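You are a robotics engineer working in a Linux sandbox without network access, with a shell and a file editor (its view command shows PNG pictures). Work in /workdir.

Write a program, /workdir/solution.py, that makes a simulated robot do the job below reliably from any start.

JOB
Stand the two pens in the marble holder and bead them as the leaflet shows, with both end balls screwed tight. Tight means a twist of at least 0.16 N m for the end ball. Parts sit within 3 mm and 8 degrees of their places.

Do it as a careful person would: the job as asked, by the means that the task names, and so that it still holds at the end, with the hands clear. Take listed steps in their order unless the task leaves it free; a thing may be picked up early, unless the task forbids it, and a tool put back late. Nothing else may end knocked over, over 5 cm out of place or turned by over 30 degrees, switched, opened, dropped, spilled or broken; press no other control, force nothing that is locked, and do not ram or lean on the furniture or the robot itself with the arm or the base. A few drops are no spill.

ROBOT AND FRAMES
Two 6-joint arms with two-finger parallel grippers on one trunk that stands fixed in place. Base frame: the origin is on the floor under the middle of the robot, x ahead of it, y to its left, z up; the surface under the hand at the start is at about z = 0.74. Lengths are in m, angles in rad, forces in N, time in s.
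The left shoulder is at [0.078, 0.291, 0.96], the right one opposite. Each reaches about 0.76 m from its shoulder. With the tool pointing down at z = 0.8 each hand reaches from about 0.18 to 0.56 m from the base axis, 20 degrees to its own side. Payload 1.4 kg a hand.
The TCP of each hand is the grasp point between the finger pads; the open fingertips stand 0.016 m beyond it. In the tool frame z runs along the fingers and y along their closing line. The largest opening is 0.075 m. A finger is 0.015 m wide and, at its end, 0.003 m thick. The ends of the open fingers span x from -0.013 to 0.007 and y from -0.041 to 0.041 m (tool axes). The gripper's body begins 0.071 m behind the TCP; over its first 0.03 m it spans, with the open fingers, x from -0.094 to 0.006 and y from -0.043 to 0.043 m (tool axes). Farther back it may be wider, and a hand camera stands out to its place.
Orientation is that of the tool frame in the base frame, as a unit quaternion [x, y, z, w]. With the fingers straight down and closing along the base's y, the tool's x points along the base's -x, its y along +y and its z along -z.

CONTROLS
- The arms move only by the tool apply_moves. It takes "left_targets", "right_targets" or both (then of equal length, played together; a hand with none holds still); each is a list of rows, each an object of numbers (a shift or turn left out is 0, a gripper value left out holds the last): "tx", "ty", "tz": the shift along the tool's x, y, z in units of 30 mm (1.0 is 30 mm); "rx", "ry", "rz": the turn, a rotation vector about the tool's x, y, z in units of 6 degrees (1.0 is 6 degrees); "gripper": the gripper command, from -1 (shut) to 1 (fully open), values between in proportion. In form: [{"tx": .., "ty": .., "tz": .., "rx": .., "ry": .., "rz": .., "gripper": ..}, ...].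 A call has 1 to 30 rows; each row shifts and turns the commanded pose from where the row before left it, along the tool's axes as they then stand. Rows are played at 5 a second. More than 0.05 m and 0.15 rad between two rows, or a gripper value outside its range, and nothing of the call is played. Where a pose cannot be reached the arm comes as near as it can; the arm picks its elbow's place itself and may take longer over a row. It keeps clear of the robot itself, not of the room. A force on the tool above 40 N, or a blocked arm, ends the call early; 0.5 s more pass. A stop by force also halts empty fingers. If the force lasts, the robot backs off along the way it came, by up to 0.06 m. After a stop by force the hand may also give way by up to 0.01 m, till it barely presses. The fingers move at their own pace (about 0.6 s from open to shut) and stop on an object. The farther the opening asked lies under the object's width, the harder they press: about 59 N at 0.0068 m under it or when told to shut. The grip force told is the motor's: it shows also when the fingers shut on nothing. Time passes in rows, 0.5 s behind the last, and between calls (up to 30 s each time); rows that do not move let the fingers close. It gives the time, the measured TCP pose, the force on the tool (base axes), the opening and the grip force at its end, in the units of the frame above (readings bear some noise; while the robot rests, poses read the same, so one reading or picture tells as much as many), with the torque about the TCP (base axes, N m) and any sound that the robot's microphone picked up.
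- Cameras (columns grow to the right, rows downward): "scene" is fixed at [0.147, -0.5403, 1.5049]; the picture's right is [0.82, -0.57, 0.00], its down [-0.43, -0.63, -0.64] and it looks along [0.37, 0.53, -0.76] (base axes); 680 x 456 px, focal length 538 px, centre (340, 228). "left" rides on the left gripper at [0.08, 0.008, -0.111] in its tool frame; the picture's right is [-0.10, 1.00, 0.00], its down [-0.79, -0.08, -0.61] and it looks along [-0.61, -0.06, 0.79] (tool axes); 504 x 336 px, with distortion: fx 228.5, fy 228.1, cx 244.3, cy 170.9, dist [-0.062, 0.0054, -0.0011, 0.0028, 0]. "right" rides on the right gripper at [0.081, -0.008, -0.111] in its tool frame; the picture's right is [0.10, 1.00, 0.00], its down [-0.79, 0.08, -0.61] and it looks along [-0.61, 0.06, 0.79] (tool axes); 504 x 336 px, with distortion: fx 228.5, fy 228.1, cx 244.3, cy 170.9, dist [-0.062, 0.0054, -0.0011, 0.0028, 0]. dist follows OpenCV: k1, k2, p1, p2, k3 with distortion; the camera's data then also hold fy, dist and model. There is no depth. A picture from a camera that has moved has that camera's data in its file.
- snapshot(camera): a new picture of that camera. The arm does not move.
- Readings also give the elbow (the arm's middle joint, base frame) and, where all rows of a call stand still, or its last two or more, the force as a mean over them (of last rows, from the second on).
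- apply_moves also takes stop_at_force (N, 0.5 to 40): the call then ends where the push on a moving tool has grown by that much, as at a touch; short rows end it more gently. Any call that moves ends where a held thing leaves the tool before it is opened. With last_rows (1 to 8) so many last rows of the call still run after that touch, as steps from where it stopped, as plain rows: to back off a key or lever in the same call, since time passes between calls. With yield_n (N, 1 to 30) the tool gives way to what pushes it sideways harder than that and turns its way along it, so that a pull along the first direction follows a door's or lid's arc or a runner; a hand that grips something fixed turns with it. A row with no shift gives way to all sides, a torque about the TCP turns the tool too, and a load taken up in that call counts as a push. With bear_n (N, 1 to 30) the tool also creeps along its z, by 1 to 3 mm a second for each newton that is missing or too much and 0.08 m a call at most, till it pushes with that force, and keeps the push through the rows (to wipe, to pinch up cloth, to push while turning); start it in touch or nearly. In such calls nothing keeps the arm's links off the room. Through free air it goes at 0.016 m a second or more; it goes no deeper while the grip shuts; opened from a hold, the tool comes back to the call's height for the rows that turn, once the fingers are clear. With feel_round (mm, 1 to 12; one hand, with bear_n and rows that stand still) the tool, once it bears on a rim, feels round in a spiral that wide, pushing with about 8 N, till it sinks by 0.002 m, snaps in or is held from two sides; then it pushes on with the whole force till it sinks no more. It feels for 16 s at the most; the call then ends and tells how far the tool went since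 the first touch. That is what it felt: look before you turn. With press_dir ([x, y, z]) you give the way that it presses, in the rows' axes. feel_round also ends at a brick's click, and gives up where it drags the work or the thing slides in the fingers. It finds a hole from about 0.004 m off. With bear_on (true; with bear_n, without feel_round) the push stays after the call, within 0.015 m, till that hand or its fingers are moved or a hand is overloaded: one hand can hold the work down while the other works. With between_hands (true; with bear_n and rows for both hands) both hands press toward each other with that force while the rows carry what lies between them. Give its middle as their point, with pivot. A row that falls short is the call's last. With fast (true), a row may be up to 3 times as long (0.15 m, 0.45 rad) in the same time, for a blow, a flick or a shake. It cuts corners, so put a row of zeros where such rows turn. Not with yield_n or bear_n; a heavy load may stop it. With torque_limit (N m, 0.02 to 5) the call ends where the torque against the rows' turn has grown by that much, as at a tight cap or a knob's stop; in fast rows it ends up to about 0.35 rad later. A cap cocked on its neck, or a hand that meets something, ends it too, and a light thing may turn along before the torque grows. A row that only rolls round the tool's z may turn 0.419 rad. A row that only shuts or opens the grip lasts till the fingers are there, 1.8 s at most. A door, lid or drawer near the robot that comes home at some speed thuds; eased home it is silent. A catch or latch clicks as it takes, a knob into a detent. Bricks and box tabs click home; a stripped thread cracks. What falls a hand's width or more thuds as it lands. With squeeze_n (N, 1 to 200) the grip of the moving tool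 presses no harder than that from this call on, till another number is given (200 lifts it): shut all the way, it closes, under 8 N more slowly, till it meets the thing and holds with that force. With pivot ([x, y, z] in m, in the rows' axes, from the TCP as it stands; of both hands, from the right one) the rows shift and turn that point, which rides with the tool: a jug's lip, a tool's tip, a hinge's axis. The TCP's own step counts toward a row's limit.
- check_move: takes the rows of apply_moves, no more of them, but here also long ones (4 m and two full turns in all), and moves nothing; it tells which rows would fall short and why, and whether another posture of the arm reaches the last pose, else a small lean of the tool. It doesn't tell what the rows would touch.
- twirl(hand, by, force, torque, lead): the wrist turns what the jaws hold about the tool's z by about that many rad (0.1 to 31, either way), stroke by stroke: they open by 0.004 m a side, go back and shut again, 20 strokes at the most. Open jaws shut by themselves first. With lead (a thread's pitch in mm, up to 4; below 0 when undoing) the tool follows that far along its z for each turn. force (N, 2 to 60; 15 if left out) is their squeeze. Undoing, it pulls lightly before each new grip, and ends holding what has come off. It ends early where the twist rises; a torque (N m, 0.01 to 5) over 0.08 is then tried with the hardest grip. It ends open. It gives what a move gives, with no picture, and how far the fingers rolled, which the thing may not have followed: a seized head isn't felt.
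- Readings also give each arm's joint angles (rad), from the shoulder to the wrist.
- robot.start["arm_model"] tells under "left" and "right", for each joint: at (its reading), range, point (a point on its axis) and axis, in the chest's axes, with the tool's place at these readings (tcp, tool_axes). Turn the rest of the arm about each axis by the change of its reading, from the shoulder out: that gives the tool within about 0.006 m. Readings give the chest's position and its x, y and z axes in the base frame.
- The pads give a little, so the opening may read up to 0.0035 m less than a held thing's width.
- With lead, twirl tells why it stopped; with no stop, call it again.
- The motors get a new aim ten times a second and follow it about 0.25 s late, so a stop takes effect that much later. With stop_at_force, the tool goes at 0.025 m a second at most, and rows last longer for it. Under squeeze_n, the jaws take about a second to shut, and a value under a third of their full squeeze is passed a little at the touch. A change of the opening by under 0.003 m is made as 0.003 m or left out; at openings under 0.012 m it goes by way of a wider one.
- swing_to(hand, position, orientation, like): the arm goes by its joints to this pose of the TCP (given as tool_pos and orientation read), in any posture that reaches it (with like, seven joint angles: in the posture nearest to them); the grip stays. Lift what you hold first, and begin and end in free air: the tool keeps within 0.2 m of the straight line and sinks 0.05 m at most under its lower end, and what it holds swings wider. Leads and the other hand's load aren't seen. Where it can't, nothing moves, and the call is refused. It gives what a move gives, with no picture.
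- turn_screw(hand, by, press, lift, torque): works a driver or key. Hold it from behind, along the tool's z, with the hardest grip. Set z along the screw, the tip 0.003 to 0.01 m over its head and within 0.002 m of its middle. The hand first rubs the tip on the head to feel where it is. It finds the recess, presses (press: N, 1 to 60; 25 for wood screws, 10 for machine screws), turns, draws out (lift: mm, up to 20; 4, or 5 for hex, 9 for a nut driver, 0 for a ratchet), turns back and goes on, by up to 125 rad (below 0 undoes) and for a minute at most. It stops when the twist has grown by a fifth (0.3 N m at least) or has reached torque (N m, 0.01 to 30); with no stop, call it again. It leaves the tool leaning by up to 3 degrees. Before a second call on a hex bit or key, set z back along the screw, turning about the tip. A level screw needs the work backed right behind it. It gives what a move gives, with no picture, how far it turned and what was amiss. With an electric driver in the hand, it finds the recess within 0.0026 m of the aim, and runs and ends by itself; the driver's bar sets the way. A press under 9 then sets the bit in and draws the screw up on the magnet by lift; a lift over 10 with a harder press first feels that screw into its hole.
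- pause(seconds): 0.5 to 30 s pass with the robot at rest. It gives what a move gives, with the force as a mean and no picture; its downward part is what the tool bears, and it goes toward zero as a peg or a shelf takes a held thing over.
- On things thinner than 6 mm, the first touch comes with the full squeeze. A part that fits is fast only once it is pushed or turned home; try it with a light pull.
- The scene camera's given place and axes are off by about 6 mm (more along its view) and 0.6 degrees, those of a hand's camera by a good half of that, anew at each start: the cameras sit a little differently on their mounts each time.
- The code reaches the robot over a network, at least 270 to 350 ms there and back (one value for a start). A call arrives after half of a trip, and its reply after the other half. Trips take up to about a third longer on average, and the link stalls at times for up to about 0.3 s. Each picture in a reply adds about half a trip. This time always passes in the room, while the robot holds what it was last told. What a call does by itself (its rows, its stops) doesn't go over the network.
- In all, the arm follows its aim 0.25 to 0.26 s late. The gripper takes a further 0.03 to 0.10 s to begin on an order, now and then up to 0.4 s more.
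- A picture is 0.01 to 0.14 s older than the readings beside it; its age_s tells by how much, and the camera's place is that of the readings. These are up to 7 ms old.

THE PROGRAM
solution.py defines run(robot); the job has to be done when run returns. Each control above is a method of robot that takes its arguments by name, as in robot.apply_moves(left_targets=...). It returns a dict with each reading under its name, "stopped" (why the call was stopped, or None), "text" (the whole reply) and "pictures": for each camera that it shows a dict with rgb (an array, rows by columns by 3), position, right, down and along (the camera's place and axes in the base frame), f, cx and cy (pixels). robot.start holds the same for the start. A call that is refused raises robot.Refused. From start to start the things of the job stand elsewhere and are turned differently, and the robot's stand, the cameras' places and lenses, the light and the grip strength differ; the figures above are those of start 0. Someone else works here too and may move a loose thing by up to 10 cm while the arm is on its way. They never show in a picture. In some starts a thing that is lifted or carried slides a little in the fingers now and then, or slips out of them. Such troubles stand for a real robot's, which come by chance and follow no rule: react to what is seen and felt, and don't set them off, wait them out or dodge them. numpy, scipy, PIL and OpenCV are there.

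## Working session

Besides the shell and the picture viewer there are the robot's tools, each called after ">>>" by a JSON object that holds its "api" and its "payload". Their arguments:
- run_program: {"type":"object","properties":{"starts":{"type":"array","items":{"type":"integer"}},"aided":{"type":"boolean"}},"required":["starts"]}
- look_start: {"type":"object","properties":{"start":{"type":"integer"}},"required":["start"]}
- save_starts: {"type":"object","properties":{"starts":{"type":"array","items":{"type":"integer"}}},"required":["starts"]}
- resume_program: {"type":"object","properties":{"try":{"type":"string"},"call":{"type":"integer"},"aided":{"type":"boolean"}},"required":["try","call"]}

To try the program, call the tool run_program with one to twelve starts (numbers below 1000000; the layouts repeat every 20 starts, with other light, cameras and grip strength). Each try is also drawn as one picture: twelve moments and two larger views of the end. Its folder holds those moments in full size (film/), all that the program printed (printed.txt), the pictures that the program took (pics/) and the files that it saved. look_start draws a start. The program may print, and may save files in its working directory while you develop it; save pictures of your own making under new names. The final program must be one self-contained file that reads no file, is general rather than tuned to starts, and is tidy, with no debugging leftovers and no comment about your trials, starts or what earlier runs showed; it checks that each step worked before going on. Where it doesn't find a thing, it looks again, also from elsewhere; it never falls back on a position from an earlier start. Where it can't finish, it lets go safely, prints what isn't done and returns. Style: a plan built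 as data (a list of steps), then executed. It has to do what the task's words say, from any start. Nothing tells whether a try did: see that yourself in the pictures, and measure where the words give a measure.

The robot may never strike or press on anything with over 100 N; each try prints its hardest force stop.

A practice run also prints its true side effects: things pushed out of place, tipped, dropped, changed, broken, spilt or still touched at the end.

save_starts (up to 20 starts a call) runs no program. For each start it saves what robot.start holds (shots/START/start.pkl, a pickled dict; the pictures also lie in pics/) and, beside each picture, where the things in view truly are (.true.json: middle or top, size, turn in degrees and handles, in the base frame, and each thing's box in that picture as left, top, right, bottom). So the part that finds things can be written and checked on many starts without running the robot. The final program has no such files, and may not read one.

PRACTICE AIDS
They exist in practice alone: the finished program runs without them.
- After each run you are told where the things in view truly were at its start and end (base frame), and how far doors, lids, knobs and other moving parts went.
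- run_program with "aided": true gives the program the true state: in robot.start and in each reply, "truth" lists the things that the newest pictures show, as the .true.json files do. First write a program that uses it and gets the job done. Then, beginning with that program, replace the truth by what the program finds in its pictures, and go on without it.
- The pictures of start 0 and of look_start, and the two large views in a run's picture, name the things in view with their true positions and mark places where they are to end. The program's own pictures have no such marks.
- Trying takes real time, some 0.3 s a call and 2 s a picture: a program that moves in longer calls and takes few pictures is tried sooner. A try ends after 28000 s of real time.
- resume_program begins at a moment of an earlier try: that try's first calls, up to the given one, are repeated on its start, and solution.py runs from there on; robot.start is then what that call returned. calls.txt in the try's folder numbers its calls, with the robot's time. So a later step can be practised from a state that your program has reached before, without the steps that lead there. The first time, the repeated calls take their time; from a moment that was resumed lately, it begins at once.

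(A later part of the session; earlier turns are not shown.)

```bash
cd /workdir; ls; wc -l src/*; ls tries 2>/dev/null | tail -20
```

```text
dev
pics
runs
shots
solution.py
src
start0
tmp
      0 src/__pycache__
    494 src/p1_core.py
    186 src/p2a_view.py
    128 src/p2b_maps.py
     97 src/p3_calib.py
    661 src/p4_scene.py
    397 src/p5_plan.py
    234 src/p6_look.py
    482 src/p7_hands.py
    210 src/p8_job.py
   2889 totalwc: src/__pycache__: Is a directory
```

```bash
cd /workdir; cat src/p1_core.py
```

```text
"""Stand two pens in the marble holder, bead them as the leaflet shows and screw on the end balls.

The arms' readings are several degrees off, so the program first surveys the table with both hand
cameras and fits the arms' errors and the places of the parts to those pictures. It then works
through PLAN. Every step looks again before it acts, checks its result and is repeated if need be.
"""
from contextlib import contextmanager, suppress
from dataclasses import dataclass, field, replace
from functools import cached_property
from itertools import product
from typing import Callable, NamedTuple

import cv2
import numpy as np
from scipy.optimize import linear_sum_assignment
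from scipy.spatial.transform import Rotation

cv2.setNumThreads(1)


class Trouble(Exception):
    """A step could not be done, or did not have the effect that it should have."""


class FallsShort(Trouble):
    """An arm did not get to a pose."""


class NoRoom(Trouble):
    """No pose was found in which a hand can do something."""


# ----------------------------------------------------------------------------------------------
# Geometry
# ----------------------------------------------------------------------------------------------

TABLE = 0.74
UP = np.array([0.0, 0.0, 1.0])


def dot(a, b):
    return np.einsum("...i,...i", a, b)


def norm(v):
    return np.sqrt(dot(v, v))


def unit(v):
    return v / np.maximum(norm(v), 1e-12)[..., None]


def largest(v):
    return np.maximum(np.maximum(v[..., 0], v[..., 1]), v[..., 2])


def level(angle):
    """The horizontal unit vector with this heading."""
    return np.stack([np.cos(angle), np.sin(angle), np.zeros_like(angle)], -1)


def heading_of(v):
    return np.arctan2(v[..., 1], v[..., 0])


def turn(vector):
    """Rotation matrices from rotation vectors."""
    vector = np.asarray(vector, float)
    return Rotation.from_rotvec(vector.reshape(-1, 3)).as_matrix().reshape(vector.shape + (3,))


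def turn_vector(matrix):
    return Rotation.from_matrix(matrix).as_rotvec()


def attitude(heading, pitch, roll=0.0):
    """Tool axes (columns), from radians. All zero is fingers down; pitch tips them ahead."""
    heading, pitch, roll = (np.asarray(a, float)[..., None]
                            for a in np.broadcast_arrays(heading, pitch, roll))
    ahead = level(heading[..., 0])
    left = np.cross(UP, ahead)
    side = np.cos(roll) * left + np.sin(roll) * UP
    down = np.sin(roll) * left - np.cos(roll) * UP
    z = np.cos(pitch) * down + np.sin(pitch) * ahead
    return np.stack([np.cross(side, z), side, z], -1)


def frame_along(z):
    """Some axes (columns) whose third one is z."""
    x = unit(np.cross(z, [1.0, 0.0, 0.0] if abs(z[2]) > 0.7 else UP))
    return np.stack([x, np.cross(z, x), z], -1)


def grid(*values):
    """All combinations of the given values, as one flat array for each argument."""
    return [a.ravel() for a in np.meshgrid(*values, indexing="ij")]


def degrees_from(first, last, step):
    return np.radians(np.arange(first, last + 1e-6, step))


@dataclass(eq=False)
class Box:
    """An obstacle: a box with rounded edges, which makes it a ball or a rod if it is thin."""
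    middle: np.ndarray
    half: tuple
    axes: np.ndarray = field(default_factory=lambda: np.eye(3))
    radius: float = 0.0

    def distance(self, points):
        beyond = np.abs((points - self.middle) @ self.axes) - self.half
        return norm(np.maximum(beyond, 0)) + np.minimum(largest(beyond), 0) - self.radius

    def corners(self):
        return self.middle + (np.stack(grid(*[[-1, 1]] * 3), -1) * self.half) @ self.axes.T

    def hides(self, eye, points):
        """Whether the box lies between the eye and the points."""
        start, way = (eye - self.middle) @ self.axes, (points - eye) @ self.axes + 1e-9
        half = np.copysign(np.add(self.half, self.radius), way)
        enter, leave = largest((-half - start) / way), -largest((start - half) / way)
        return (enter < leave) & (enter < 1) & (leave > 0)


# ----------------------------------------------------------------------------------------------
# Arms
# ----------------------------------------------------------------------------------------------

SHOULDER_OUT, UPPER_ARM, FOREARM, FOREARM_BEND, WRIST = 0.02, 0.26407, 0.25226, 0.24004, 0.074
TCP_FROM_WRIST = np.array([0.04403, 0.0, 0.16636])
JOINTS = [0, 1, 3, 4, 5, 6]
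MID_POSTURE = np.array([0.5, 0.2, 1.8, 0.9, 1.57, 0.0])
FULLY_OPEN = 0.075
ROBOT_STAND = Box(np.array([-0.1, 0.0, 0.81]), (0.258, 0.6, 0.048))

# The hand as balls in the tool frame: x, z and radius for a finger; x, y, z and radius for the rest.
FINGER_BALLS = np.array([
    [0.003, 0.014, 0.002], [-0.005, 0.014, 0.002],
    [0.002, 0.005, 0.003], [-0.005, 0.005, 0.003], [-0.012, 0.005, 0.003],
    [0.001, -0.006, 0.004], [-0.010, -0.006, 0.004], [-0.020, -0.006, 0.004],
    [0.000, -0.018, 0.005], [-0.015, -0.018, 0.005], [-0.029, -0.018, 0.005],
    [-0.003, -0.034, 0.009], [-0.022, -0.034, 0.008], [-0.042, -0.036, 0.007],
    [-0.008, -0.056, 0.014], [-0.035, -0.056, 0.013], [-0.060, -0.052, 0.011],
    [-0.084, -0.056, 0.010]])
PALM_BALLS = np.array(
    [[x, y, -0.086, 0.019] for x in (-0.011, -0.044, -0.077) for y in (-0.026, 0.0, 0.026)]
    + [[-0.044, 0, -0.125, 0.036], [-0.044, 0, -0.166, 0.042],
       [0.01, 0, -0.122, 0.011], [0.032, 0, -0.122, 0.011], [0.054, 0, -0.122, 0.011],
       [0.083, 0, -0.122, 0.018]])
MOTOR_OUT, MOTOR_RADIUS, LINK_RADIUS = 0.068, 0.042, 0.047

# What the readings leave out, as slices of an arm's error vector, and how large each part may be.
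# The joints' errors are their six offsets, then their sags under load, then their gains.
JOINT_ERRORS = slice(0, 18)
BASE_TURN, BASE_SHIFT, LENS_TURN, LENS_SHIFT = (slice(i, i + 3) for i in (18, 21, 24, 27))
ERROR_SPREAD = np.r_[[0.02] * 3, [0.05] * 3, [0.003] * 3, [0.015] * 3, [0.012] * 6,
                     [0.015] * 3, [0.008] * 3, [0.005] * 3, [0.0005] * 3]


class Arm:
    """One arm: its kinematics, the errors of its readings and its present state.

    Joint vectors are always as read. Poses are true ones unless their name says 'read'.
    """

    def __init__(self, name, start):
        self.name = name
        self.side = 1 if name == "right" else -1
        self.base = np.array([0.06, -0.3 * self.side, 0.96])
        self.low, self.high = np.array(start["arm_model"][name]["range"])[JOINTS].T
        self.error = np.zeros(len(ERROR_SPREAD))
        self.expected_error = np.zeros(len(ERROR_SPREAD))
        self.table_tone = np.zeros(3, np.float32)
        self.load = np.zeros((0, 4))
        self.mounts = []
        self.read(start)
        self.aim = self.q.copy()
        self.note_mount(start["pictures"][name])

    def read(self, reply):
        """Take over the readings of a reply."""
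        axes = self.chain(np.array(reply[f"{self.name}_joint angles"])[JOINTS])[1]
        self.q = self.solve(np.array(reply[f"{self.name}_tool_pos"]), axes)[0]
        self.width = reply[f"{self.name}_gripper_width"]
        self.squeeze = reply[f"{self.name}_grasp_force"]
        note(setattr(self, "force", np.array(reply[f"{self.name}_wrist_force"])), setattr(self, "torque", np.array(reply[f"{self.name}_wrist_torque"])))

    def note_mount(self, picture):
        """Average where the pictures' data put the camera in the tool frame."""
        point, axes = self.chain(self.q)[:2]
        lens = np.stack([picture[key] for key in ("right", "down", "along")], -1)
        self.mounts.append(np.r_[axes.T @ (picture["position"] - point), turn_vector(axes.T @ lens)])
        mean = np.mean(self.mounts, 0)
        self.mount_read = mean[:3], turn(mean[3:])

    def chain(self, q):
        """Forward kinematics: the TCP, the tool's axes, and each joint's point and axis."""
        q = np.asarray(q, float)
        out = level(self.side * q[..., 0])
        across = np.cross(UP, out)

        def link(angle):
            return np.sin(angle)[..., None] * out + np.cos(angle)[..., None] * UP

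        tilt = q[..., 1:4].sum(-1)
        shoulder = self.base + SHOULDER_OUT * out
        elbow = shoulder + UPPER_ARM * link(q[..., 1])
        knuckle = elbow + FOREARM * link(q[..., 1] + q[..., 2] - FOREARM_BEND)
        wrist = knuckle + WRIST * link(tilt)
        swing, spin = self.side * (np.pi / 2 - q[..., 4:5]), self.side * q[..., 5:6]
        hinge = link(tilt + np.pi / 2)
        z = np.cos(swing) * link(tilt) + np.sin(swing) * across
        x = np.cos(spin) * hinge + np.sin(spin) * np.cross(z, hinge)
        axes = np.stack([x, np.cross(z, x), z], -1)
        points = np.stack([self.base + 0 * out, shoulder, elbow, knuckle, wrist, wrist], -2)
        pivots = np.stack([self.side * UP + 0 * out, across, across, across,
                           self.side * hinge, self.side * z], -2)
        return wrist + axes @ TCP_FROM_WRIST, axes, points, pivots

    def solve(self, point, axes):
        """Inverse kinematics: the joints, and how far (rad) they stay from their limits."""
        wrist = point - axes @ TCP_FROM_WRIST - self.base
        bearing = heading_of(wrist)
        out = level(bearing)
        x, y, z = np.moveaxis(np.broadcast_to(axes, wrist.shape + (3,)), -1, 0)
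        tilt = np.arctan2(dot(z, out), z[..., 2]) % (2 * np.pi)
        far = norm(wrist[..., :2]) - SHOULDER_OUT - WRIST * np.sin(tilt)
        high = wrist[..., 2] - WRIST * np.cos(tilt)
        cosine = (far**2 + high**2 - UPPER_ARM**2 - FOREARM**2) / (2 * UPPER_ARM * FOREARM)
        bend = np.arccos(np.clip(cosine, -1, 1))
        lift = np.arctan2(far, high) - np.arctan2(FOREARM * np.sin(bend),
                                                  UPPER_ARM + FOREARM * np.cos(bend))
        hinge = np.cos(tilt)[..., None] * out - np.sin(tilt)[..., None] * UP
        swing = np.arcsin(np.clip(dot(z, np.cross(UP, out)), -1, 1))
        q = np.stack([self.side * bearing, lift, bend + FOREARM_BEND,
                      tilt - lift - bend - FOREARM_BEND, np.pi / 2 - self.side * swing,
                      self.side * np.arctan2(-dot(y, hinge), dot(x, hinge))], -1)
        slack = np.minimum(np.minimum(q - self.low, self.high - q).min(-1), bend - 0.25)
        return q, np.minimum(slack, 1.3 - np.abs(swing))

    def error_terms(self, q):
        """What the offset, the sag and the gain of each joint are multiplied by."""
        tcp, _, points, pivots = self.chain(q)
        shoulder, elbow, knuckle, wrist = (points[..., i, :] for i in (1, 2, 3, 4))
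        masses = [((shoulder + elbow) / 2, 1.4, 2), ((elbow + knuckle) / 2, 1.0, 3),
                  ((knuckle + wrist) / 2, 0.45, 4), (wrist, 0.4, 5), (0.6 * wrist + 0.4 * tcp, 0.7, 6)]
        weight = sum(-9.81 * mass * (np.arange(6) < carried_by)
                     * np.cross(pivots, middle[..., None, :] - points)[..., 2]
                     for middle, mass, carried_by in masses)
        return np.stack([np.ones_like(weight), weight, q - MID_POSTURE], -2)

    def joint_error(self, q):
        return (self.error_terms(q) * self.error[JOINT_ERRORS].reshape(3, 6)).sum(-2)

    def true_chain(self, q):
        """Like chain, but where the arm truly is at these readings."""
        tcp, axes, points, pivots = self.chain(q + self.joint_error(q))
        skew, base = turn(self.error[BASE_TURN]), self.base + self.error[BASE_SHIFT]
        return ((tcp - self.base) @ skew.T + base, skew @ axes,
                (points - self.base) @ skew.T + base, pivots @ skew.T)

    def pose(self, q=None):
        return self.true_chain(self.q if q is None else q)[:2]

    def joints_for(self, point, axes):
        """The readings that put the tool at a true pose, and their distance from the limits."""
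        skew = turn(self.error[BASE_TURN])
        true, slack = self.solve((point - self.base - self.error[BASE_SHIFT]) @ skew + self.base,
                                 skew.T @ axes)
        q = true - self.joint_error(true - self.joint_error(true))
        room = np.minimum(np.minimum(q - self.low, self.high - q).min(-1),
                          q[..., 2] - FOREARM_BEND - 0.25)
        return q, np.minimum(room, slack + 0.1)

    def mount(self):
        """The camera's true place and axes in the tool frame."""
        point, axes = self.mount_read
        skew = turn(self.error[LENS_TURN])
        return skew @ point + self.error[LENS_SHIFT], skew @ axes

    def camera(self, q):
        tcp, axes = self.pose(q)
        point, lens = self.mount()
        return tcp + axes @ point, axes @ lens

    def sight(self, q, rays, points):
        """By how much (rad) the rays of pictures taken at q miss these points, and how that
        changes with the points and with the arm's errors."""
        tcp, axes, joints, pivots = self.true_chain(q)
        shift, lens = self.mount()
        reach = points - tcp - axes @ shift
        first = unit(np.cross(rays, [0.0, 1.0, 0.0]))
        across = np.stack([first, np.cross(rays, first)], -2) @ np.swapaxes(axes @ lens, -1, -2)
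        by_point = across / norm(reach)[:, None, None]
        by_joint = np.cross(pivots, points[:, None] - joints)[:, None] * self.error_terms(q)[..., None]
        fixed, tool = np.broadcast_to(np.eye(3), axes.shape), np.swapaxes(axes, -1, -2)
        moves = np.concatenate([by_joint.reshape(len(points), -1, 3),
                                np.cross(fixed, (points - self.base)[:, None]), fixed,
                                np.cross(tool, (points - tcp)[:, None]), tool], 1)
        return dot(by_point, reach[:, None]), by_point, -by_point @ np.swapaxes(moves, -1, -2)

    def hand_balls(self, width):
        """The hand and its load as rows of x, y, z (tool frame) and radius."""
        x, z, radius = FINGER_BALLS.T
        fingers = [np.stack([x, sign * (width / 2 + radius), z, radius], -1) for sign in (-1, 1)]
        return np.vstack(fingers + [PALM_BALLS, self.load])

    def balls(self, chain, width):
        """Middles and radii of balls that fill the hand, the wrist's motor and the forearm."""
        tcp, axes, points, pivots = chain
        hand = self.hand_balls(width)
        share = np.linspace(0, 1, 5)[:, None]
        forearm = points[..., 3:4, :] * (1 - share) + points[..., 2:3, :] * share
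        motor = points[..., 4:5, :] - MOTOR_OUT * self.side * pivots[..., 4:5, :]
        middles = tcp[..., None, :] + hand[:, :3] @ np.swapaxes(axes, -1, -2)
        return np.concatenate([middles, motor, forearm], -2), np.r_[hand[:, 3], MOTOR_RADIUS, [LINK_RADIUS] * 5]

    def self_clearance(self, q, width, other, other_q=None, other_width=None):
        """Room (m) to the stand, the arms' bases, the own upper arm and the other arm.

        The robot itself goes by the readings, so the hands' bodies also keep apart as read.
        """
        chain = self.chain(q)
        middles, radii = self.balls(chain, width)
        room = (ROBOT_STAND.distance(middles) - radii).min(-1) - 0.007
        hand, shoulder = middles[..., :-5, :], chain[2][..., 1:2, :]
        for start, way, radius in ((shoulder, chain[2][..., 2:3, :] - shoulder, 0.065),
                                   (self.base, -0.1 * UP, 0.065), (other.base, -0.1 * UP, 0.08)):
            share = np.clip(dot(hand - start, way) / dot(way, way), 0, 1)[..., None]
            room = np.minimum(room, (norm(hand - start - share * way) - radii[:-5]).min(-1) - radius)
        other_q = other.q if other_q is None else other_q
        for ours, chain, first in ((middles, other.chain(other_q), 2 * len(FINGER_BALLS)),
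                                   (self.balls(self.true_chain(q), width)[0], other.true_chain(other_q), 0)):
            theirs, their_radii = (part[first:] for part in other.balls(chain, other_width or other.width))
            ours = ours[..., first:, :]
            squares = dot(ours, ours)[..., None] + dot(theirs, theirs) - 2 * ours @ theirs.T
            gaps = np.sqrt(np.maximum(squares, 0)) - radii[first:, None] - their_radii
            margins = np.where(radii[first:, None] + their_radii > 0.025, 0.008, 0.002)
            room = np.minimum(room, (gaps - margins).min((-1, -2)))
        return room

    def clearance(self, q, width, obstacles):
        """Room (m) to the table and the obstacles, less a margin that grows away from the tips."""
        middles, radii = self.balls(self.true_chain(q), width)
        reach = norm(self.hand_balls(0)[:, :3] - [0, 0, 0.014])
        radii = radii + np.r_[np.minimum(0.04 * reach, 0.006), 0.006, [0.01] * 5]
        room = (middles[..., 2] - TABLE - radii).min(-1)
        flat, size = middles.reshape(-1, 3), np.tile(radii, room.size)
        gaps = np.full(len(flat), np.inf)
        for box in obstacles:
            extent = np.abs(box.axes) @ box.half + box.radius + 0.03
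            near = np.flatnonzero(flat[:, 2] - size < box.middle[2] + extent[2])
            near = near[(np.abs(flat[near, :2] - box.middle[:2]) < extent[:2] + size[near, None]).all(-1)]
            gaps[near] = np.minimum(gaps[near], box.distance(flat[near]) - size[near])
        return np.minimum(np.minimum(room, 0.03), gaps.reshape(middles.shape[:-1]).min(-1))


# ----------------------------------------------------------------------------------------------
# Motion
# ----------------------------------------------------------------------------------------------

ROW_KEYS = ("tx", "ty", "tz", "rx", "ry", "rz")
ROW_UNITS = np.r_[[0.03] * 3, [np.radians(6)] * 3]
FAST, STEADY, SLOW, CREEP = 1.0, 0.6, 0.25, 0.05


def way_up(point):
    """The way up from a place, per unit of height. Beside the robot's stand it leans away from that."""
    return UP + [np.clip(10 * (0.21 - point[0]), 0, 0.4), 0, 0]


class Motion:
    """Drives the arms along paths that are given in joint readings."""

    def __init__(self, robot):
        self.robot = robot
        self.arms = [Arm(name, robot.start) for name in ("left", "right")]

    def other(self, arm):
        return self.arms[arm is self.arms[0]]

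    def call(self, control, **arguments):
        try:
            reply = getattr(self.robot, control)(**arguments)
        except self.robot.Refused as refusal:
            raise Trouble(f"the robot refused {control}: {refusal}") from None
        for arm in self.arms if control not in ("snapshot", "check_move") else ():
            arm.read(reply)
        return reply

    @staticmethod
    def rows(arm, path, pace):
        """Rows that shift the arm's aim as the path runs, easing out at its end, and the last aim."""
        fine = np.vstack([np.linspace(a, b, int(np.abs(b - a).max() / 0.02) + 2)[:-1]
                          for a, b in zip(path, path[1:])] + [path[-1]])
        tcp, axes = arm.chain(fine)[:2]
        swing = norm(turn_vector(np.swapaxes(axes[:-1], 1, 2) @ axes[1:]))
        cost = np.max([norm(np.diff(tcp, axis=0)) / 0.036, swing / 0.115,
                       np.abs(np.diff(fine, axis=0)).max(1) / 0.15], 0) / pace
        spent = np.r_[0, np.cumsum(cost + 1e-9)]
        brake = 0.25 * (spent[-1] > 1)
        marks = np.r_[np.linspace(0, spent[-1] - brake, int(spent[-1] - brake) + 2), [spent[-1]] * bool(brake)]
        aims = np.stack([np.interp(marks, spent, joint) for joint in fine.T], -1) + arm.aim - path[0]
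        tcp, axes = arm.chain(aims)[:2]
        back = np.swapaxes(axes[:-1], 1, 2)
        steps = np.c_[dot(back, np.diff(tcp, axis=0)[:, None]), turn_vector(back @ axes[1:])] / ROW_UNITS
        return [dict(zip(ROW_KEYS, step)) for step in steps.tolist()], aims[-1]

    def can_follow(self, arm, path):
        """Ask the robot if it can follow a short path of joints."""
        rows = self.rows(arm, np.vstack([arm.q, path]), FAST)[0]
        return "fall short" not in self.call("check_move", **{f"{arm.name}_targets": rows[:30]})["text"]

    def follow(self, arm, path, pace=STEADY, start=None, **limits):
        """Move along a path of joints. Stop at a limit of force or torque, and tell if it did."""
        rows, arm.aim = self.rows(arm, np.vstack([arm.q if start is None else start, path]), pace)
        limits = {name: value for name, value in limits.items() if value}
        for first in range(0, len(rows), 30):
            reply = self.call("apply_moves", **{f"{arm.name}_targets": rows[first:first + 30]}, **limits)
            short = "out of reach" in reply["text"]
            if reply["stopped"] or short:
                note("stopped", reply["stopped"])
                arm.aim = arm.q.copy()
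                if short:
                    raise FallsShort(f"the {arm.name} arm falls short")
                if not limits:
                    raise Trouble(f"the {arm.name} arm {reply['stopped']}")
                return True
        return False

    def slide(self, arm, point, axes=None, pace=SLOW, touch=None):
        """Move the tool along a straight line."""
        begin, old = arm.pose()
        swing = np.zeros(3) if axes is None else turn_vector(axes @ old.T)
        count = int(max(norm(point - begin) / 0.01, norm(swing) / 0.08)) + 1
        share = np.arange(1, count + 1)[:, None] / count
        path, slack = arm.joints_for(begin + share * (point - begin), turn(share * swing) @ old)
        if slack.min() < -0.05:
            raise FallsShort(f"the {arm.name} arm cannot reach along the line")
        return self.follow(arm, path, pace, stop_at_force=touch)

    def settle(self, arm, point, tolerance=0.0005):
        """Nudge the tool till the readings put it at a point. Its height matters less."""
        for _ in range(6):
            tcp = arm.pose()[0]
            if norm((point - tcp) * [1, 1, 0.5]) < tolerance:
                break
            self.slide(arm, tcp + (0.7 if norm(point - tcp) < 0.003 else 1) * (point - tcp))

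    def grip(self, arm, width, squeeze=200):
        row = {"gripper": 2 * width / FULLY_OPEN - 1}
        self.call("apply_moves", **{f"{arm.name}_targets": [row]}, squeeze_n=squeeze)

    def room(self, arm, q, zones):
        """The room that an arm has to the robot itself and to each of some lists of obstacles."""
        return np.array([arm.self_clearance(q, arm.width, self.other(arm))]
                        + [arm.clearance(q, arm.width, zone) for zone in zones if zone])

    @staticmethod
    def retreats(arm, q):
        """Postures above and behind the given one, drawn in or out if the arm needs it."""
        point, axes = arm.pose(q)
        ways = np.array([[0.04, 0], [0.09, 0], [0.15, 0], [0, 0.07], [0.08, 0.1]]) @ [way_up(point), -axes[:, 2]]
        inward = np.array([0, 0.03, -0.03, 0.06, 0.1])[:, None] * unit((arm.base - point) * [1, 1, 0])
        options, slack = arm.joints_for(point + ways[:, None] + inward, axes)
        return [row[np.argmax(able)] for row, able in zip(options, slack > 0.05) if able.any()] or [q]

    def route(self, arm, goal, *zones):
        """A path of joints to the goal that keeps well clear of everything, or the next best, or None.

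        Where an end of the path lies close to a zone or within it, the room has to grow from there.
        """
        begin, end = self.room(arm, np.array([arm.q, goal]), zones).T[..., None]
        chance, tight = np.random.default_rng(0), []
        first, last = self.retreats(arm, arm.q), self.retreats(arm, goal)
        vias = [[]] + [[q] for q in first + last] + [[a, b] for a in first for b in last]
        vias.sort(key=lambda via: norm(np.diff([arm.q] + via + [goal], axis=0)).sum())
        vias += [[chance.choice(first), np.clip((arm.q + goal) / 2 + chance.normal([0, -0.3, 0, 0, 0, 0], 0.3),
                                                arm.low + 0.3, arm.high - 0.3), chance.choice(last)]
                 for _ in range(40)]
        for via in vias:
            stops = [arm.q] + via + [goal]
            path = np.vstack([np.linspace(a, b, int(np.abs(b - a).max() / 0.025) + 2)[1:]
                              for a, b in zip(stops, stops[1:])])
            gone = np.cumsum(norm(np.diff(arm.chain(np.vstack([arm.q, path]))[0], axis=0)))
            wanted = np.minimum(begin + 0.15 * gone, end + 0.15 * (gone[-1] - gone)) - 0.002
            room = self.room(arm, path, zones)
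            lack = (np.minimum(wanted, 0.013) - room).max()
            if lack <= 0:
                return path
            if (room > np.minimum(wanted - 0.002, 0.004)).all():
                tight.append((lack + 0.01 * gone[-1], path))
        return min(tight, key=lambda option: option[0], default=(0, None))[1]
```

```bash
cd /workdir; cat src/p5_plan.py
```

```text
# ----------------------------------------------------------------------------------------------
# Choosing poses
# ----------------------------------------------------------------------------------------------

HEADINGS, PITCHES = degrees_from(-180, 170, 10), degrees_from(-35, 50, 5)
ROD_IN_SIGHT = np.radians(-11)  # at a lower pitch, a held bead hides the rod from the hand's camera

# Poses of the left hand (x, y, z, then heading, pitch and roll in degrees); the right one mirrors them.
PARKED = (0.27, 0.40, 1.05, 10, 30, 0)
SURVEY = [(0.39, 0.29, 0.95, 5, 22, 0), (0.39, 0.32, 0.94, -70, 20, -5), (0.42, 0.08, 0.93, -105, 0, 15),
          (0.38, -0.04, 0.93, -45, 10, 0), (0.38, -0.02, 0.95, 0, 25, -5), (0.21, -0.07, 0.92, 10, 5, 5),
          (0.23, 0.13, 0.98, 10, 25, -5), (0.35, 0.12, 0.92, 55, -10, -20), (0.28, 0.07, 0.92, 5, 35, -20),
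          (0.30, 0.28, 0.92, -45, -10, 25)]
UNKNOWN_TABLE = Box(np.array([0.5, 0.0, TABLE]), (0.35, 0.6, 0.12))

HOVER, NEAR, GAP = 0.06, 0.022, 0.008
PEN_GRIP, PEN_OPENING, PEN_PITCHES = 0.033, 0.024, degrees_from(65, 85, 10)
PEN_HANG = PEN_GRIP - PEN_TIP
NOMINAL_SPOT = np.array([0.0, 0.0, 0.011])
BALL_SPOT, BALL_OPENING = np.array([-0.001, 0.0, 0.009]), 0.027
BARREL_SPOT, BARREL_OPENING, HOLD_PITCHES = np.array([-0.001, 0.0, 0.0115]), 0.026, degrees_from(66, 74, 4)
LONGEST_STROKE, SHORTEST_STROKE = np.radians(130), np.radians(35)
HAND_MARGINS = [(0.007, 0.0), (0.004, 0.5), (0.001, 2.0)]  # room between the two hands, and what it costs
HANDY, HOLDER_SHIFT, HOPELESS = np.array([0.34, 0.0, TABLE]), 0.03, 20


def posture(arm, x, y, z, heading, pitch, roll):
    axes = attitude(*np.radians([-arm.side * heading, pitch, -arm.side * roll]))
    return arm.joints_for(np.array([x, -arm.side * y, z]), axes)[0]


def rises(*heights):
    return np.array(heights)[:, None, None] * UP


def lift_from(place):
    """Shifts of a tool from where it grips a lying thing up to where it hovers."""
    return np.array([0, 0.005, NEAR, HOVER])[:, None, None] * way_up(place)


def approach(axes, length):
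    """Shifts of a tool from where it grips back along its fingers."""
    return -np.array([0, 0.002, length / 2, length])[:, None, None] * axes[..., 2]


def bead_spot(pitch, height, shift):
    """Where in the tool frame to hold a bead whose middle is that high above the fingers' floor."""
    x = -0.001 + 0.003 * np.sin(pitch) + shift
    corner = np.where(pitch > 0, 0.006, -0.007)
    depth = (height - 0.0018 - (corner - x) * np.sin(pitch)) / np.cos(pitch)
    return np.stack([x, 0 * x, 0.016 - np.minimum(depth, 0.007)], -1)


def barrel_grip(pitch):
    """Where along a standing pen to hold it, so that the fingers stay under the lowest bead."""
    return -0.017 + 0.043 * (pitch - HOLD_PITCHES[0])


def bead_opening(name):
    return KINDS[name].width + 0.009


def upright_attitudes(axes, axis):
    """The tool attitudes in which a thing, gripped with these axes, has its axis upright."""
    lean = np.cross(axis, UP)
    righted = turn(unit(lean) * np.arctan2(norm(lean), axis[2])) @ axes
    return turn(HEADINGS[:, None] * UP) @ righted


def pen_rating(axes, ways):
    """A held pen is best watched along the closing line of the fingers, and a little from above."""
    return 3 * dot(ways, np.cross(axes[:, 1], UP))**2 + 3 * (ways[:, 2] - 0.45)**2


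def bead_rating(axes, ways):
    """A held bead is best watched from the side and a little from the front, past the finger."""
    ahead = np.cross(axes[:, 1], UP)
    azimuth = np.arccos(np.clip(dot(unit(ways * [1, 1, 0]), ahead), -1, 1))
    return 2 * np.minimum((azimuth - 0.95)**2, 0.15 + (azimuth - 1.9)**2) + 3 * (ways[:, 2] - 0.15)**2


def longest_run(flags):
    """The first index and the length of the longest unbroken run of true flags."""
    edges = np.flatnonzero(np.diff(np.r_[0, flags, 0])).reshape(-1, 2)
    return max(((first, last - first) for first, last in edges), key=lambda run: run[1], default=(0, 0))


@dataclass
class Grasp:
    """How an arm takes a thing: the tool's axes, the gripped spot in the tool frame, the opening."""
    arm: Arm
    axes: np.ndarray
    spot: np.ndarray
    opening: float
    cost: float

    def tool_at(self, point):
        """Where the TCP is when the gripped spot is at this point."""
        return point - self.axes @ self.spot


@dataclass
class Screwing:
    """One hand's hold on a pen's barrel, and the stroke of the other one on the end ball."""
    hold: Grasp
    turner: Arm
    pitch: float
    headings: np.ndarray
    cost: float


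@dataclass
class HolderShift:
    """A grasp, whose spot is the holder's middle, and the pose to which the holder is to be drawn."""
    grasp: Grasp
    pose: np.ndarray
    cost: float


def cheapest(options):
    """The option that costs least, or None if none can be done."""
    return min((option for option in options if np.isfinite(option.cost)),
               key=lambda option: option.cost, default=None)


class Planner:
    """Tries out many poses of a hand and picks those with most room to limits and obstacles."""

    def __init__(self, motion, scene):
        self.motion, self.scene, self.arms = motion, scene, motion.arms
        self.begin_anew()

    def begin_anew(self):
        """Forget the postures that led to trouble, and the leeway given where nothing was in reach."""
        self.shunned, self.leeway = {arm: [] for arm in self.arms}, 0.0

    def costs(self, arm, points, axes, shifts, opening, obstacles):
        """For each tool pose a cost, infinite if it can't be taken at all of the shifts.

        The first shift may nearly touch; room at the second is rewarded. The other arm is parked.
        Postures like those in which something has just gone wrong cost more.
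        """
        q, slack = arm.joints_for(points + shifts, axes)
        slack, other = slack.min(0), self.motion.other(arm)
        cost = np.full(len(axes), np.inf)
        free = np.flatnonzero(slack > 0.06)
        for part in np.array_split(free, len(free) // 60 + 1) if len(free) else ():
            room = arm.clearance(q[:, part], opening, obstacles)
            own = arm.self_clearance(q[:, part], opening, other, posture(other, *PARKED)).min(0)
            lack = np.maximum(np.maximum(0.0005 - room.min(0), 0.002 - own), 0)
            cost[part] = np.where(lack > self.leeway, np.inf,
                                  2 * np.maximum(0.35 - slack[part], 0) + 3000 * np.maximum(0.015 - own, 0)**2
                                  + 150 * np.maximum(0.006 - room[1], 0) + 400 * lack)
        return cost + sum(0.6 * np.exp(-(norm(q[0] - bad) / 0.4)**2) for bad in self.shunned[arm])

    def table_grasps(self, arm, bead, place):
        """Grasps for a bead at a place, each with the index of its pitch."""
        heading, index, shift = grid(HEADINGS + heading_of(bead.axis), range(len(PITCHES)), [0, -0.0035, 0.0025])
        pitch = PITCHES[index]
        axes, opening = attitude(heading, pitch), bead_opening(bead.name)
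        floor = self.scene.floor_at(place)
        spots = bead_spot(pitch, place[2] - (BOARD_TOP if floor == PEG_SHOULDER else floor), shift)
        cost = np.where(spots[:, 2] < 0.0148, 0, np.inf)
        for tried in (shift == 0, shift != 0):
            tried &= np.isfinite(cost)
            cost[tried] = self.costs(arm, place - dot(axes, spots[:, None])[tried], axes[tried],
                                     lift_from(place), opening + 0.001, self.scene.obstacles(bead))
            if np.isfinite(cost[tried]).sum() > 60:
                cost[shift != 0] = np.inf
        eyes = place + NEAR * way_up(place) + dot(axes, (arm.mount()[0] - spots)[:, None])
        cost += 0.5 * np.any([box.hides(place, eyes) for box in self.scene.screens()], 0)
        cost += 100 * np.maximum(spots[:, 2] - 0.012, 0) + 0.4 * (pitch - 0.3)**2 + 200 * np.abs(shift)
        return [(Grasp(arm, axes[i], spots[i], opening, cost[i]), index[i]) for i in np.flatnonzero(np.isfinite(cost))]

    def picks(self, bead):
        return [grasp for arm in self.arms for grasp, _ in self.table_grasps(arm, bead, bead.middle)]

    def picking_cost(self, bead):
        return min((grasp.cost for grasp in self.picks(bead)), default=np.inf)

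    def threading_costs(self, arm, pen, name, axes, spot=NOMINAL_SPOT):
        """The costs of tool attitudes for lowering a bead onto a standing pen."""
        top = pen.at(ROD_END) + KINDS[name].foot * UP
        depth = pen.lowering(name)
        eyes = top + GAP * UP + axes @ (arm.mount()[0] - spot)
        hidden = np.any([box.hides(pen.at(along), eyes) for box in self.scene.screens(pen) for along in (0, 0.05)], 0)
        return 0.5 * hidden + self.costs(arm, top - axes @ spot, axes, rises(-depth, 0.002 - depth, 0.0, 0.03),
                                         bead_opening(name), self.scene.obstacles(pen))

    def threading_pitches(self, pen, name):
        """For each arm and pitch, the cost of threading; less where there is a choice of headings."""
        costs = {}
        for arm in self.arms:
            cost = self.threading_costs(arm, pen, name, attitude(*grid(HEADINGS, PITCHES)))
            cost = np.sort(cost.reshape(len(HEADINGS), -1), 0)
            costs[arm] = np.where(PITCHES > ROD_IN_SIGHT, cost[0] + 0.1 * np.minimum(cost[1:8], 1).sum(0), np.inf)
        return costs

    def bead_grasp(self, bead, place, threading):
        """A grasp of an upright bead with which it can be threaded, given the costs of that."""
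        return cheapest(replace(grasp, cost=grasp.cost + later[index])
                        for arm, later in threading.items() if np.isfinite(later).any()
                        for grasp, index in self.table_grasps(arm, bead, place))

    def free_places(self, near, room, but):
        """Places on the bare table with room round them, handiest first."""
        points = area_grid(TABLE, np.array([[0.26, -0.3], [0.5, 0.3]]), 0.02).reshape(-1, 3)
        gap = np.min([box.distance(points + 0.008 * UP) for box in self.scene.obstacles(but)], 0)
        cost = norm((points - HANDY) * [2, 1, 1]) + 0.3 * norm(points - near) - 3 * np.minimum(gap, 0.06)
        free = self.scene.on_table(points, 0.06) & (gap > room)
        return points[free][np.argsort(cost[free])]

    def transfer(self, bead, threading):
        """How to pick a bead up and where and how to set it down so that it is easier to thread.

        If it can't be stood upright in one go, it is laid so that this can be done next.
        """
        picks, upright, best = self.picks(bead), replace(bead, axis=UP), (np.inf,)
        with self.scene.without(bead):
            for spot in self.free_places(bead.middle, 0.025, None)[:48:4] if picks else ():
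                place = spot + (bead.kind.foot + 0.001) * UP
                later = self.bead_grasp(upright, place, threading)
                for arm in self.arms if later else ():
                    own = [grasp for grasp in picks if grasp.arm is arm]
                    puts = [grasp for grasp, _ in self.table_grasps(arm, upright, place)] if own else []
                    if puts:
                        best = min(best, self.best_pair(bead, own, puts, place, later.cost), key=lambda b: b[0])
                if best[0] < 1.5:
                    break
        return best[1:] if np.isfinite(best[0]) else None

    @staticmethod
    def best_pair(bead, picks, puts, place, later):
        """The pick and the put, out of these, that leave a bead most nearly upright."""
        held = np.array([bead.axis @ grasp.axes for grasp in picks])
        axes = np.einsum("pij,gj->gpi", np.array([grasp.axes for grasp in puts]), held)
        tilt = np.arccos(np.clip(np.abs(axes[..., 2]) if bead.kind.mirrored else axes[..., 2], -1, 1))
        crosswise = np.abs(np.cross(unit((place - picks[0].arm.base) * [1, 1, 0]), axes)[..., 2])
        cost = np.where(tilt < 0.22, 4 * tilt, 5 + 2 * crosswise + 8 * np.abs(tilt - np.arccos(bead.axis[2])))
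        cost += np.add.outer([grasp.cost for grasp in picks], [grasp.cost for grasp in puts]) / 2 + later / 2
        i, k = np.unravel_index(np.argmin(cost), cost.shape)
        return cost[i, k], picks[i], puts[k], place

    def pen_grasps(self, arm, pen):
        """Grasps of a lying pen's rod, with which it stands upright at one of the pens' pitches."""
        spin, pitch, depth = grid(HEADINGS, PEN_PITCHES, [0.011, 0.007, 0.003])
        axes = frame_along(pen.axis) @ attitude(spin, pitch)
        spots = np.stack([-0.001 + 0 * depth, 0 * depth, 0.016 - depth], -1)
        cost = self.costs(arm, pen.at(PEN_GRIP) - dot(axes, spots[:, None]), axes,
                          lift_from(pen.at(PEN_GRIP)), PEN_OPENING, self.scene.obstacles(pen))
        cost += 60 * (0.011 - depth) + np.abs(axes[:, 2, 1]) + np.abs(pitch - PEN_PITCHES[1])
        return [(Grasp(arm, axes[i], spots[i], PEN_OPENING, cost[i]), pitch[i])
                for i in np.flatnonzero(np.isfinite(cost))]

    def insertion_costs(self, arm, hole, axes, spot=NOMINAL_SPOT):
        """The costs of tool attitudes for standing a pen in a hole and drawing the hand back."""
        grip = self.scene.hole(hole) + (STANDING + PEN_GRIP - HOLDER_TOP) * UP
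        shifts = np.concatenate([approach(axes, 0.03), np.broadcast_to(rises(0.075), (1, len(axes), 3))])
        return self.costs(arm, grip - axes @ spot, axes, shifts, PEN_OPENING, self.scene.obstacles())

    def pen_grasp(self, pen, hole):
        options = []
        for arm in self.arms:
            later = self.insertion_costs(arm, hole, attitude(*grid(HEADINGS, PEN_PITCHES)))
            later = dict(zip(PEN_PITCHES, later.reshape(len(HEADINGS), -1).min(0)))
            options += [replace(grasp, cost=grasp.cost + later[pitch]) for grasp, pitch in self.pen_grasps(arm, pen)]
        return cheapest(options)

    def screwing(self, pen):
        """The hold on a standing pen's barrel that leaves the other hand the longest stroke."""
        options, obstacles = [], self.scene.obstacles(pen)
        headings, pitches = degrees_from(-180, 175, 5), degrees_from(0, 60, 10)
        turning, (heading, slope) = attitude(*grid(headings, pitches)), grid(HEADINGS, HOLD_PITCHES)
        holding, along = attitude(heading, slope), barrel_grip(slope)
        ball, barrel = pen.at(BALL_LOOSE) - turning @ BALL_SPOT, pen.at(along[:, None]) - holding @ BARREL_SPOT
        for arm in self.arms:
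            other = self.motion.other(arm)
            holds = self.costs(other, barrel, holding, approach(holding, 0.045), BARREL_OPENING, obstacles)
            holds += 3 * (HOLD_PITCHES.max() - slope)
            turns = self.costs(arm, ball, turning, rises(-0.004, -0.002, 0.03), BALL_OPENING, obstacles)
            able = np.flatnonzero(turns < 0.9)
            q = arm.joints_for(ball[able], turning[able])[0]
            for i in np.argsort(holds)[:min(30, np.isfinite(holds).sum()) if len(able) else 0]:
                room = np.zeros(len(turning))
                room[able] = arm.self_clearance(q, BALL_OPENING, other, other.joints_for(barrel[i], holding[i])[0],
                                                2 * BARREL_RADIUS)
                hold = Grasp(other, holding[i], BARREL_SPOT, BARREL_OPENING, holds[i])
                for (k, pitch), (margin, risk) in product(enumerate(pitches), HAND_MARGINS):
                    first, count = longest_run(room[k::len(pitches)] > margin)
                    spare = max(count - 1 - int(LONGEST_STROKE / np.radians(5)), 0)
                    run = slice(first + spare // 2, first + count - (spare + 1) // 2)
                    if count and np.ptp(headings[run]) > SHORTEST_STROKE:
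                        cost = (hold.cost + risk + 0.5 * pitch + 3 / np.ptp(headings[run]) - 0.02 * spare
                                + turns[k::len(pitches)][run].mean())
                        options.append(Screwing(hold, arm, pitch, headings[run][::-1], cost))
        return cheapest(options)

    def hardship(self, pose):
        """How hard it will be, with the holder at this pose, to take the beads near it and screw the balls on."""
        near = [bead for bead in self.scene.needed_beads() if self.scene.holder.distance(bead.middle) < 0.09]
        with self.scene.holder_at(pose):
            costs = [self.picking_cost(bead) for bead in near]
        with self.scene.holder_at(pose, finished=True):
            costs += [plan.cost / 2 if plan else np.inf for plan in map(self.screwing, self.scene.pens.values())]
        return np.minimum(costs, HOPELESS).sum()

    def holder_shift(self):
        """A grasp across the holder and a pose close by at which the hands get at the pens better."""
        scene, now = self.scene, self.scene.holder_pose()
        obstacles = scene.obstacles(scene.holder, *(pen for pen in scene.pens.values() if pen.hole))
        side, pitch, along = grid([0, np.pi], degrees_from(-20, 70, 10), [0, -0.025, 0.025, -0.05, 0.05])
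        axes = attitude(now[2] + side, pitch)
        spots = 0.01 * UP + along[:, None] * level(now[2])
        foot = np.stack(grid(np.linspace(-1, 1, 14), np.linspace(-1, 1, 7), [0]), -1) * HOLDER_HALF
        options = []
        for way, spin in zip(*grid(degrees_from(-60, 60, 30), degrees_from(-12, 12, 12))):
            shift = HOLDER_SHIFT * level(heading_of(HANDY - scene.holder.middle) + way)
            pose = now + np.r_[shift[:2], spin]
            swept = np.vstack([(now + share * (pose - now)) * [1, 1, 0] + [0, 0, TABLE + 0.008]
                               + foot @ turn((now[2] + share * spin) * UP).T for share in (0.5, 1)])
            if min(box.distance(swept).min() for box in obstacles) < 0.006 or not scene.on_table(swept, 0).all():
                continue
            later, change = self.hardship(pose), turn(spin * UP)
            for arm in self.arms:
                cost = later + 10 * np.abs(along) + 0.4 * (pitch - 0.3)**2 + sum(
                    self.costs(arm, scene.holder.middle + moved + spots @ skew.T, skew @ axes,
                               lift_from(scene.holder.middle), FULLY_OPEN, scene.obstacles(scene.holder)) / 2
                    for moved, skew in ((0, np.eye(3)), (shift, change)))
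                i = np.argmin(cost)
                options.append(HolderShift(Grasp(arm, axes[i], -spots[i] @ axes[i], FULLY_OPEN, 0), pose, cost[i]))
        return cheapest(options)

    def viewpoints(self, arm, target, distances, pitches, ups, sides):
        """Free postures whose camera shows a target that far above the picture's middle, and their eyes."""
        heading, pitch, distance, up, side = grid(degrees_from(-150, 150, 15), np.radians(pitches), distances,
                                                  np.radians(ups), np.radians(sides))
        wanted = (up > 0.1) | (np.abs(side) < 0.2)
        axes, rays = attitude(heading, pitch)[wanted], unit(np.c_[np.tan(side), -np.tan(up), 1 + 0 * up])[wanted]
        point, lens = arm.mount()
        eyes = target - dot(axes, (rays @ lens.T)[:, None]) * distance[wanted, None]
        q, slack = arm.joints_for(eyes - axes @ point, axes)
        free = np.flatnonzero(slack > 0.12)
        obstacles = self.scene.obstacles() + self.scene.keep_out
        free = free[arm.clearance(q[free], FULLY_OPEN, obstacles) > 0.018] if len(free) else free
        return q[free], eyes[free]

    def outlooks(self, target, distance, elevation, earlier, screens):
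        """Arms and postures for a look down at a target from a side not yet tried, best first."""
        options = []
        for arm in self.arms:
            q, eyes = self.viewpoints(arm, target, distance * np.array([1, 1.25, 1.6, 2.1]),
                                      [-25, -10, 5, 20, 35, 50], [10, 24], [-22, 0, 22])
            ways = unit(eyes - target)
            cost = (2 * np.log(norm(eyes - target) / distance) + 2 * (np.arcsin(ways[:, 2]) - elevation)**2
                    + 0.1 * norm(q - arm.q) + sum(2 * np.exp(-norm(ways - way) / 0.5) for way in earlier)
                    + 2 * bool(len(arm.load)))
            for box in screens:
                cost += 10 * box.hides(target + 0.004 * UP, eyes)
            other = self.motion.other(arm)
            best = np.argsort(cost)[:40]
            best = best[arm.self_clearance(q[best], FULLY_OPEN, other, posture(other, *PARKED)) > 0.01]
            options += [(cost[i], arm, q[i]) for i in best[:3]]
        return [option[1:] for option in sorted(options, key=lambda option: option[0])]

    def watched(self, grasp, attitudes, costs, place, target, rating):
        """The best attitude for holding a thing at a place, and some postures for watching the target.

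        rating(axes, ways) tells how badly a hand in that attitude is seen from those directions.
        """
        arm, other = grasp.arm, self.motion.other(grasp.arm)
        q, eyes = self.viewpoints(other, target, [0.18, 0.2, 0.23, 0.27, 0.32], range(0, 81, 10), [3, 12], [-5, 5])
        ways = unit(eyes - target)
        in_line = np.abs(unit(ways * [1, 1, 0]) @ self.scene.holder.axes[:, 0]) > 0.93
        plain = 8 * (norm(eyes - target) - 0.18) + in_line + sum(
            3 * box.hides(target, eyes) for box in self.scene.screens() if box.distance(target) > 0.02)
        options = []
        for i in np.argsort(costs)[:np.isfinite(costs).sum()]:
            working = place - attitudes[i] @ grasp.spot + rises(-0.035, -0.012, 0.01, 0.03)[:, 0]
            working = arm.joints_for(working, attitudes[i])[0]
            cost = costs[i] + plain + rating(attitudes[i], ways)
            middles, radii = arm.balls(arm.true_chain(working.mean(0)), arm.width)
            for middle, radius in zip(middles[radii > 0.0105], radii[radii > 0.0105]):
                cost += 5 * Box(middle, (0, 0, 0), radius=0.8 * radius).hides(target, eyes)
            options.append((costs[i] + 9, i, []))
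            order = np.argsort(cost)[:np.count_nonzero(cost < min(options)[0] + 0.3)]
            for part in np.array_split(order, len(order) // 60 + 1) if len(order) else ():
                free = part[np.min([other.self_clearance(q[part], FULLY_OPEN, arm, at) for at in working], 0) > 0.01]
                if len(free):
                    options.append((cost[free[0]], i, free[:4]))
                    break
        if not options:
            raise NoRoom(f"the {arm.name} hand cannot get there the way it holds the part")
        _, best, posts = min(options)
        note("watched", _, costs[best], np.degrees(heading_of(attitudes[best][:, 1])) - 90, len(posts))
        return attitudes[best], q[posts]
```

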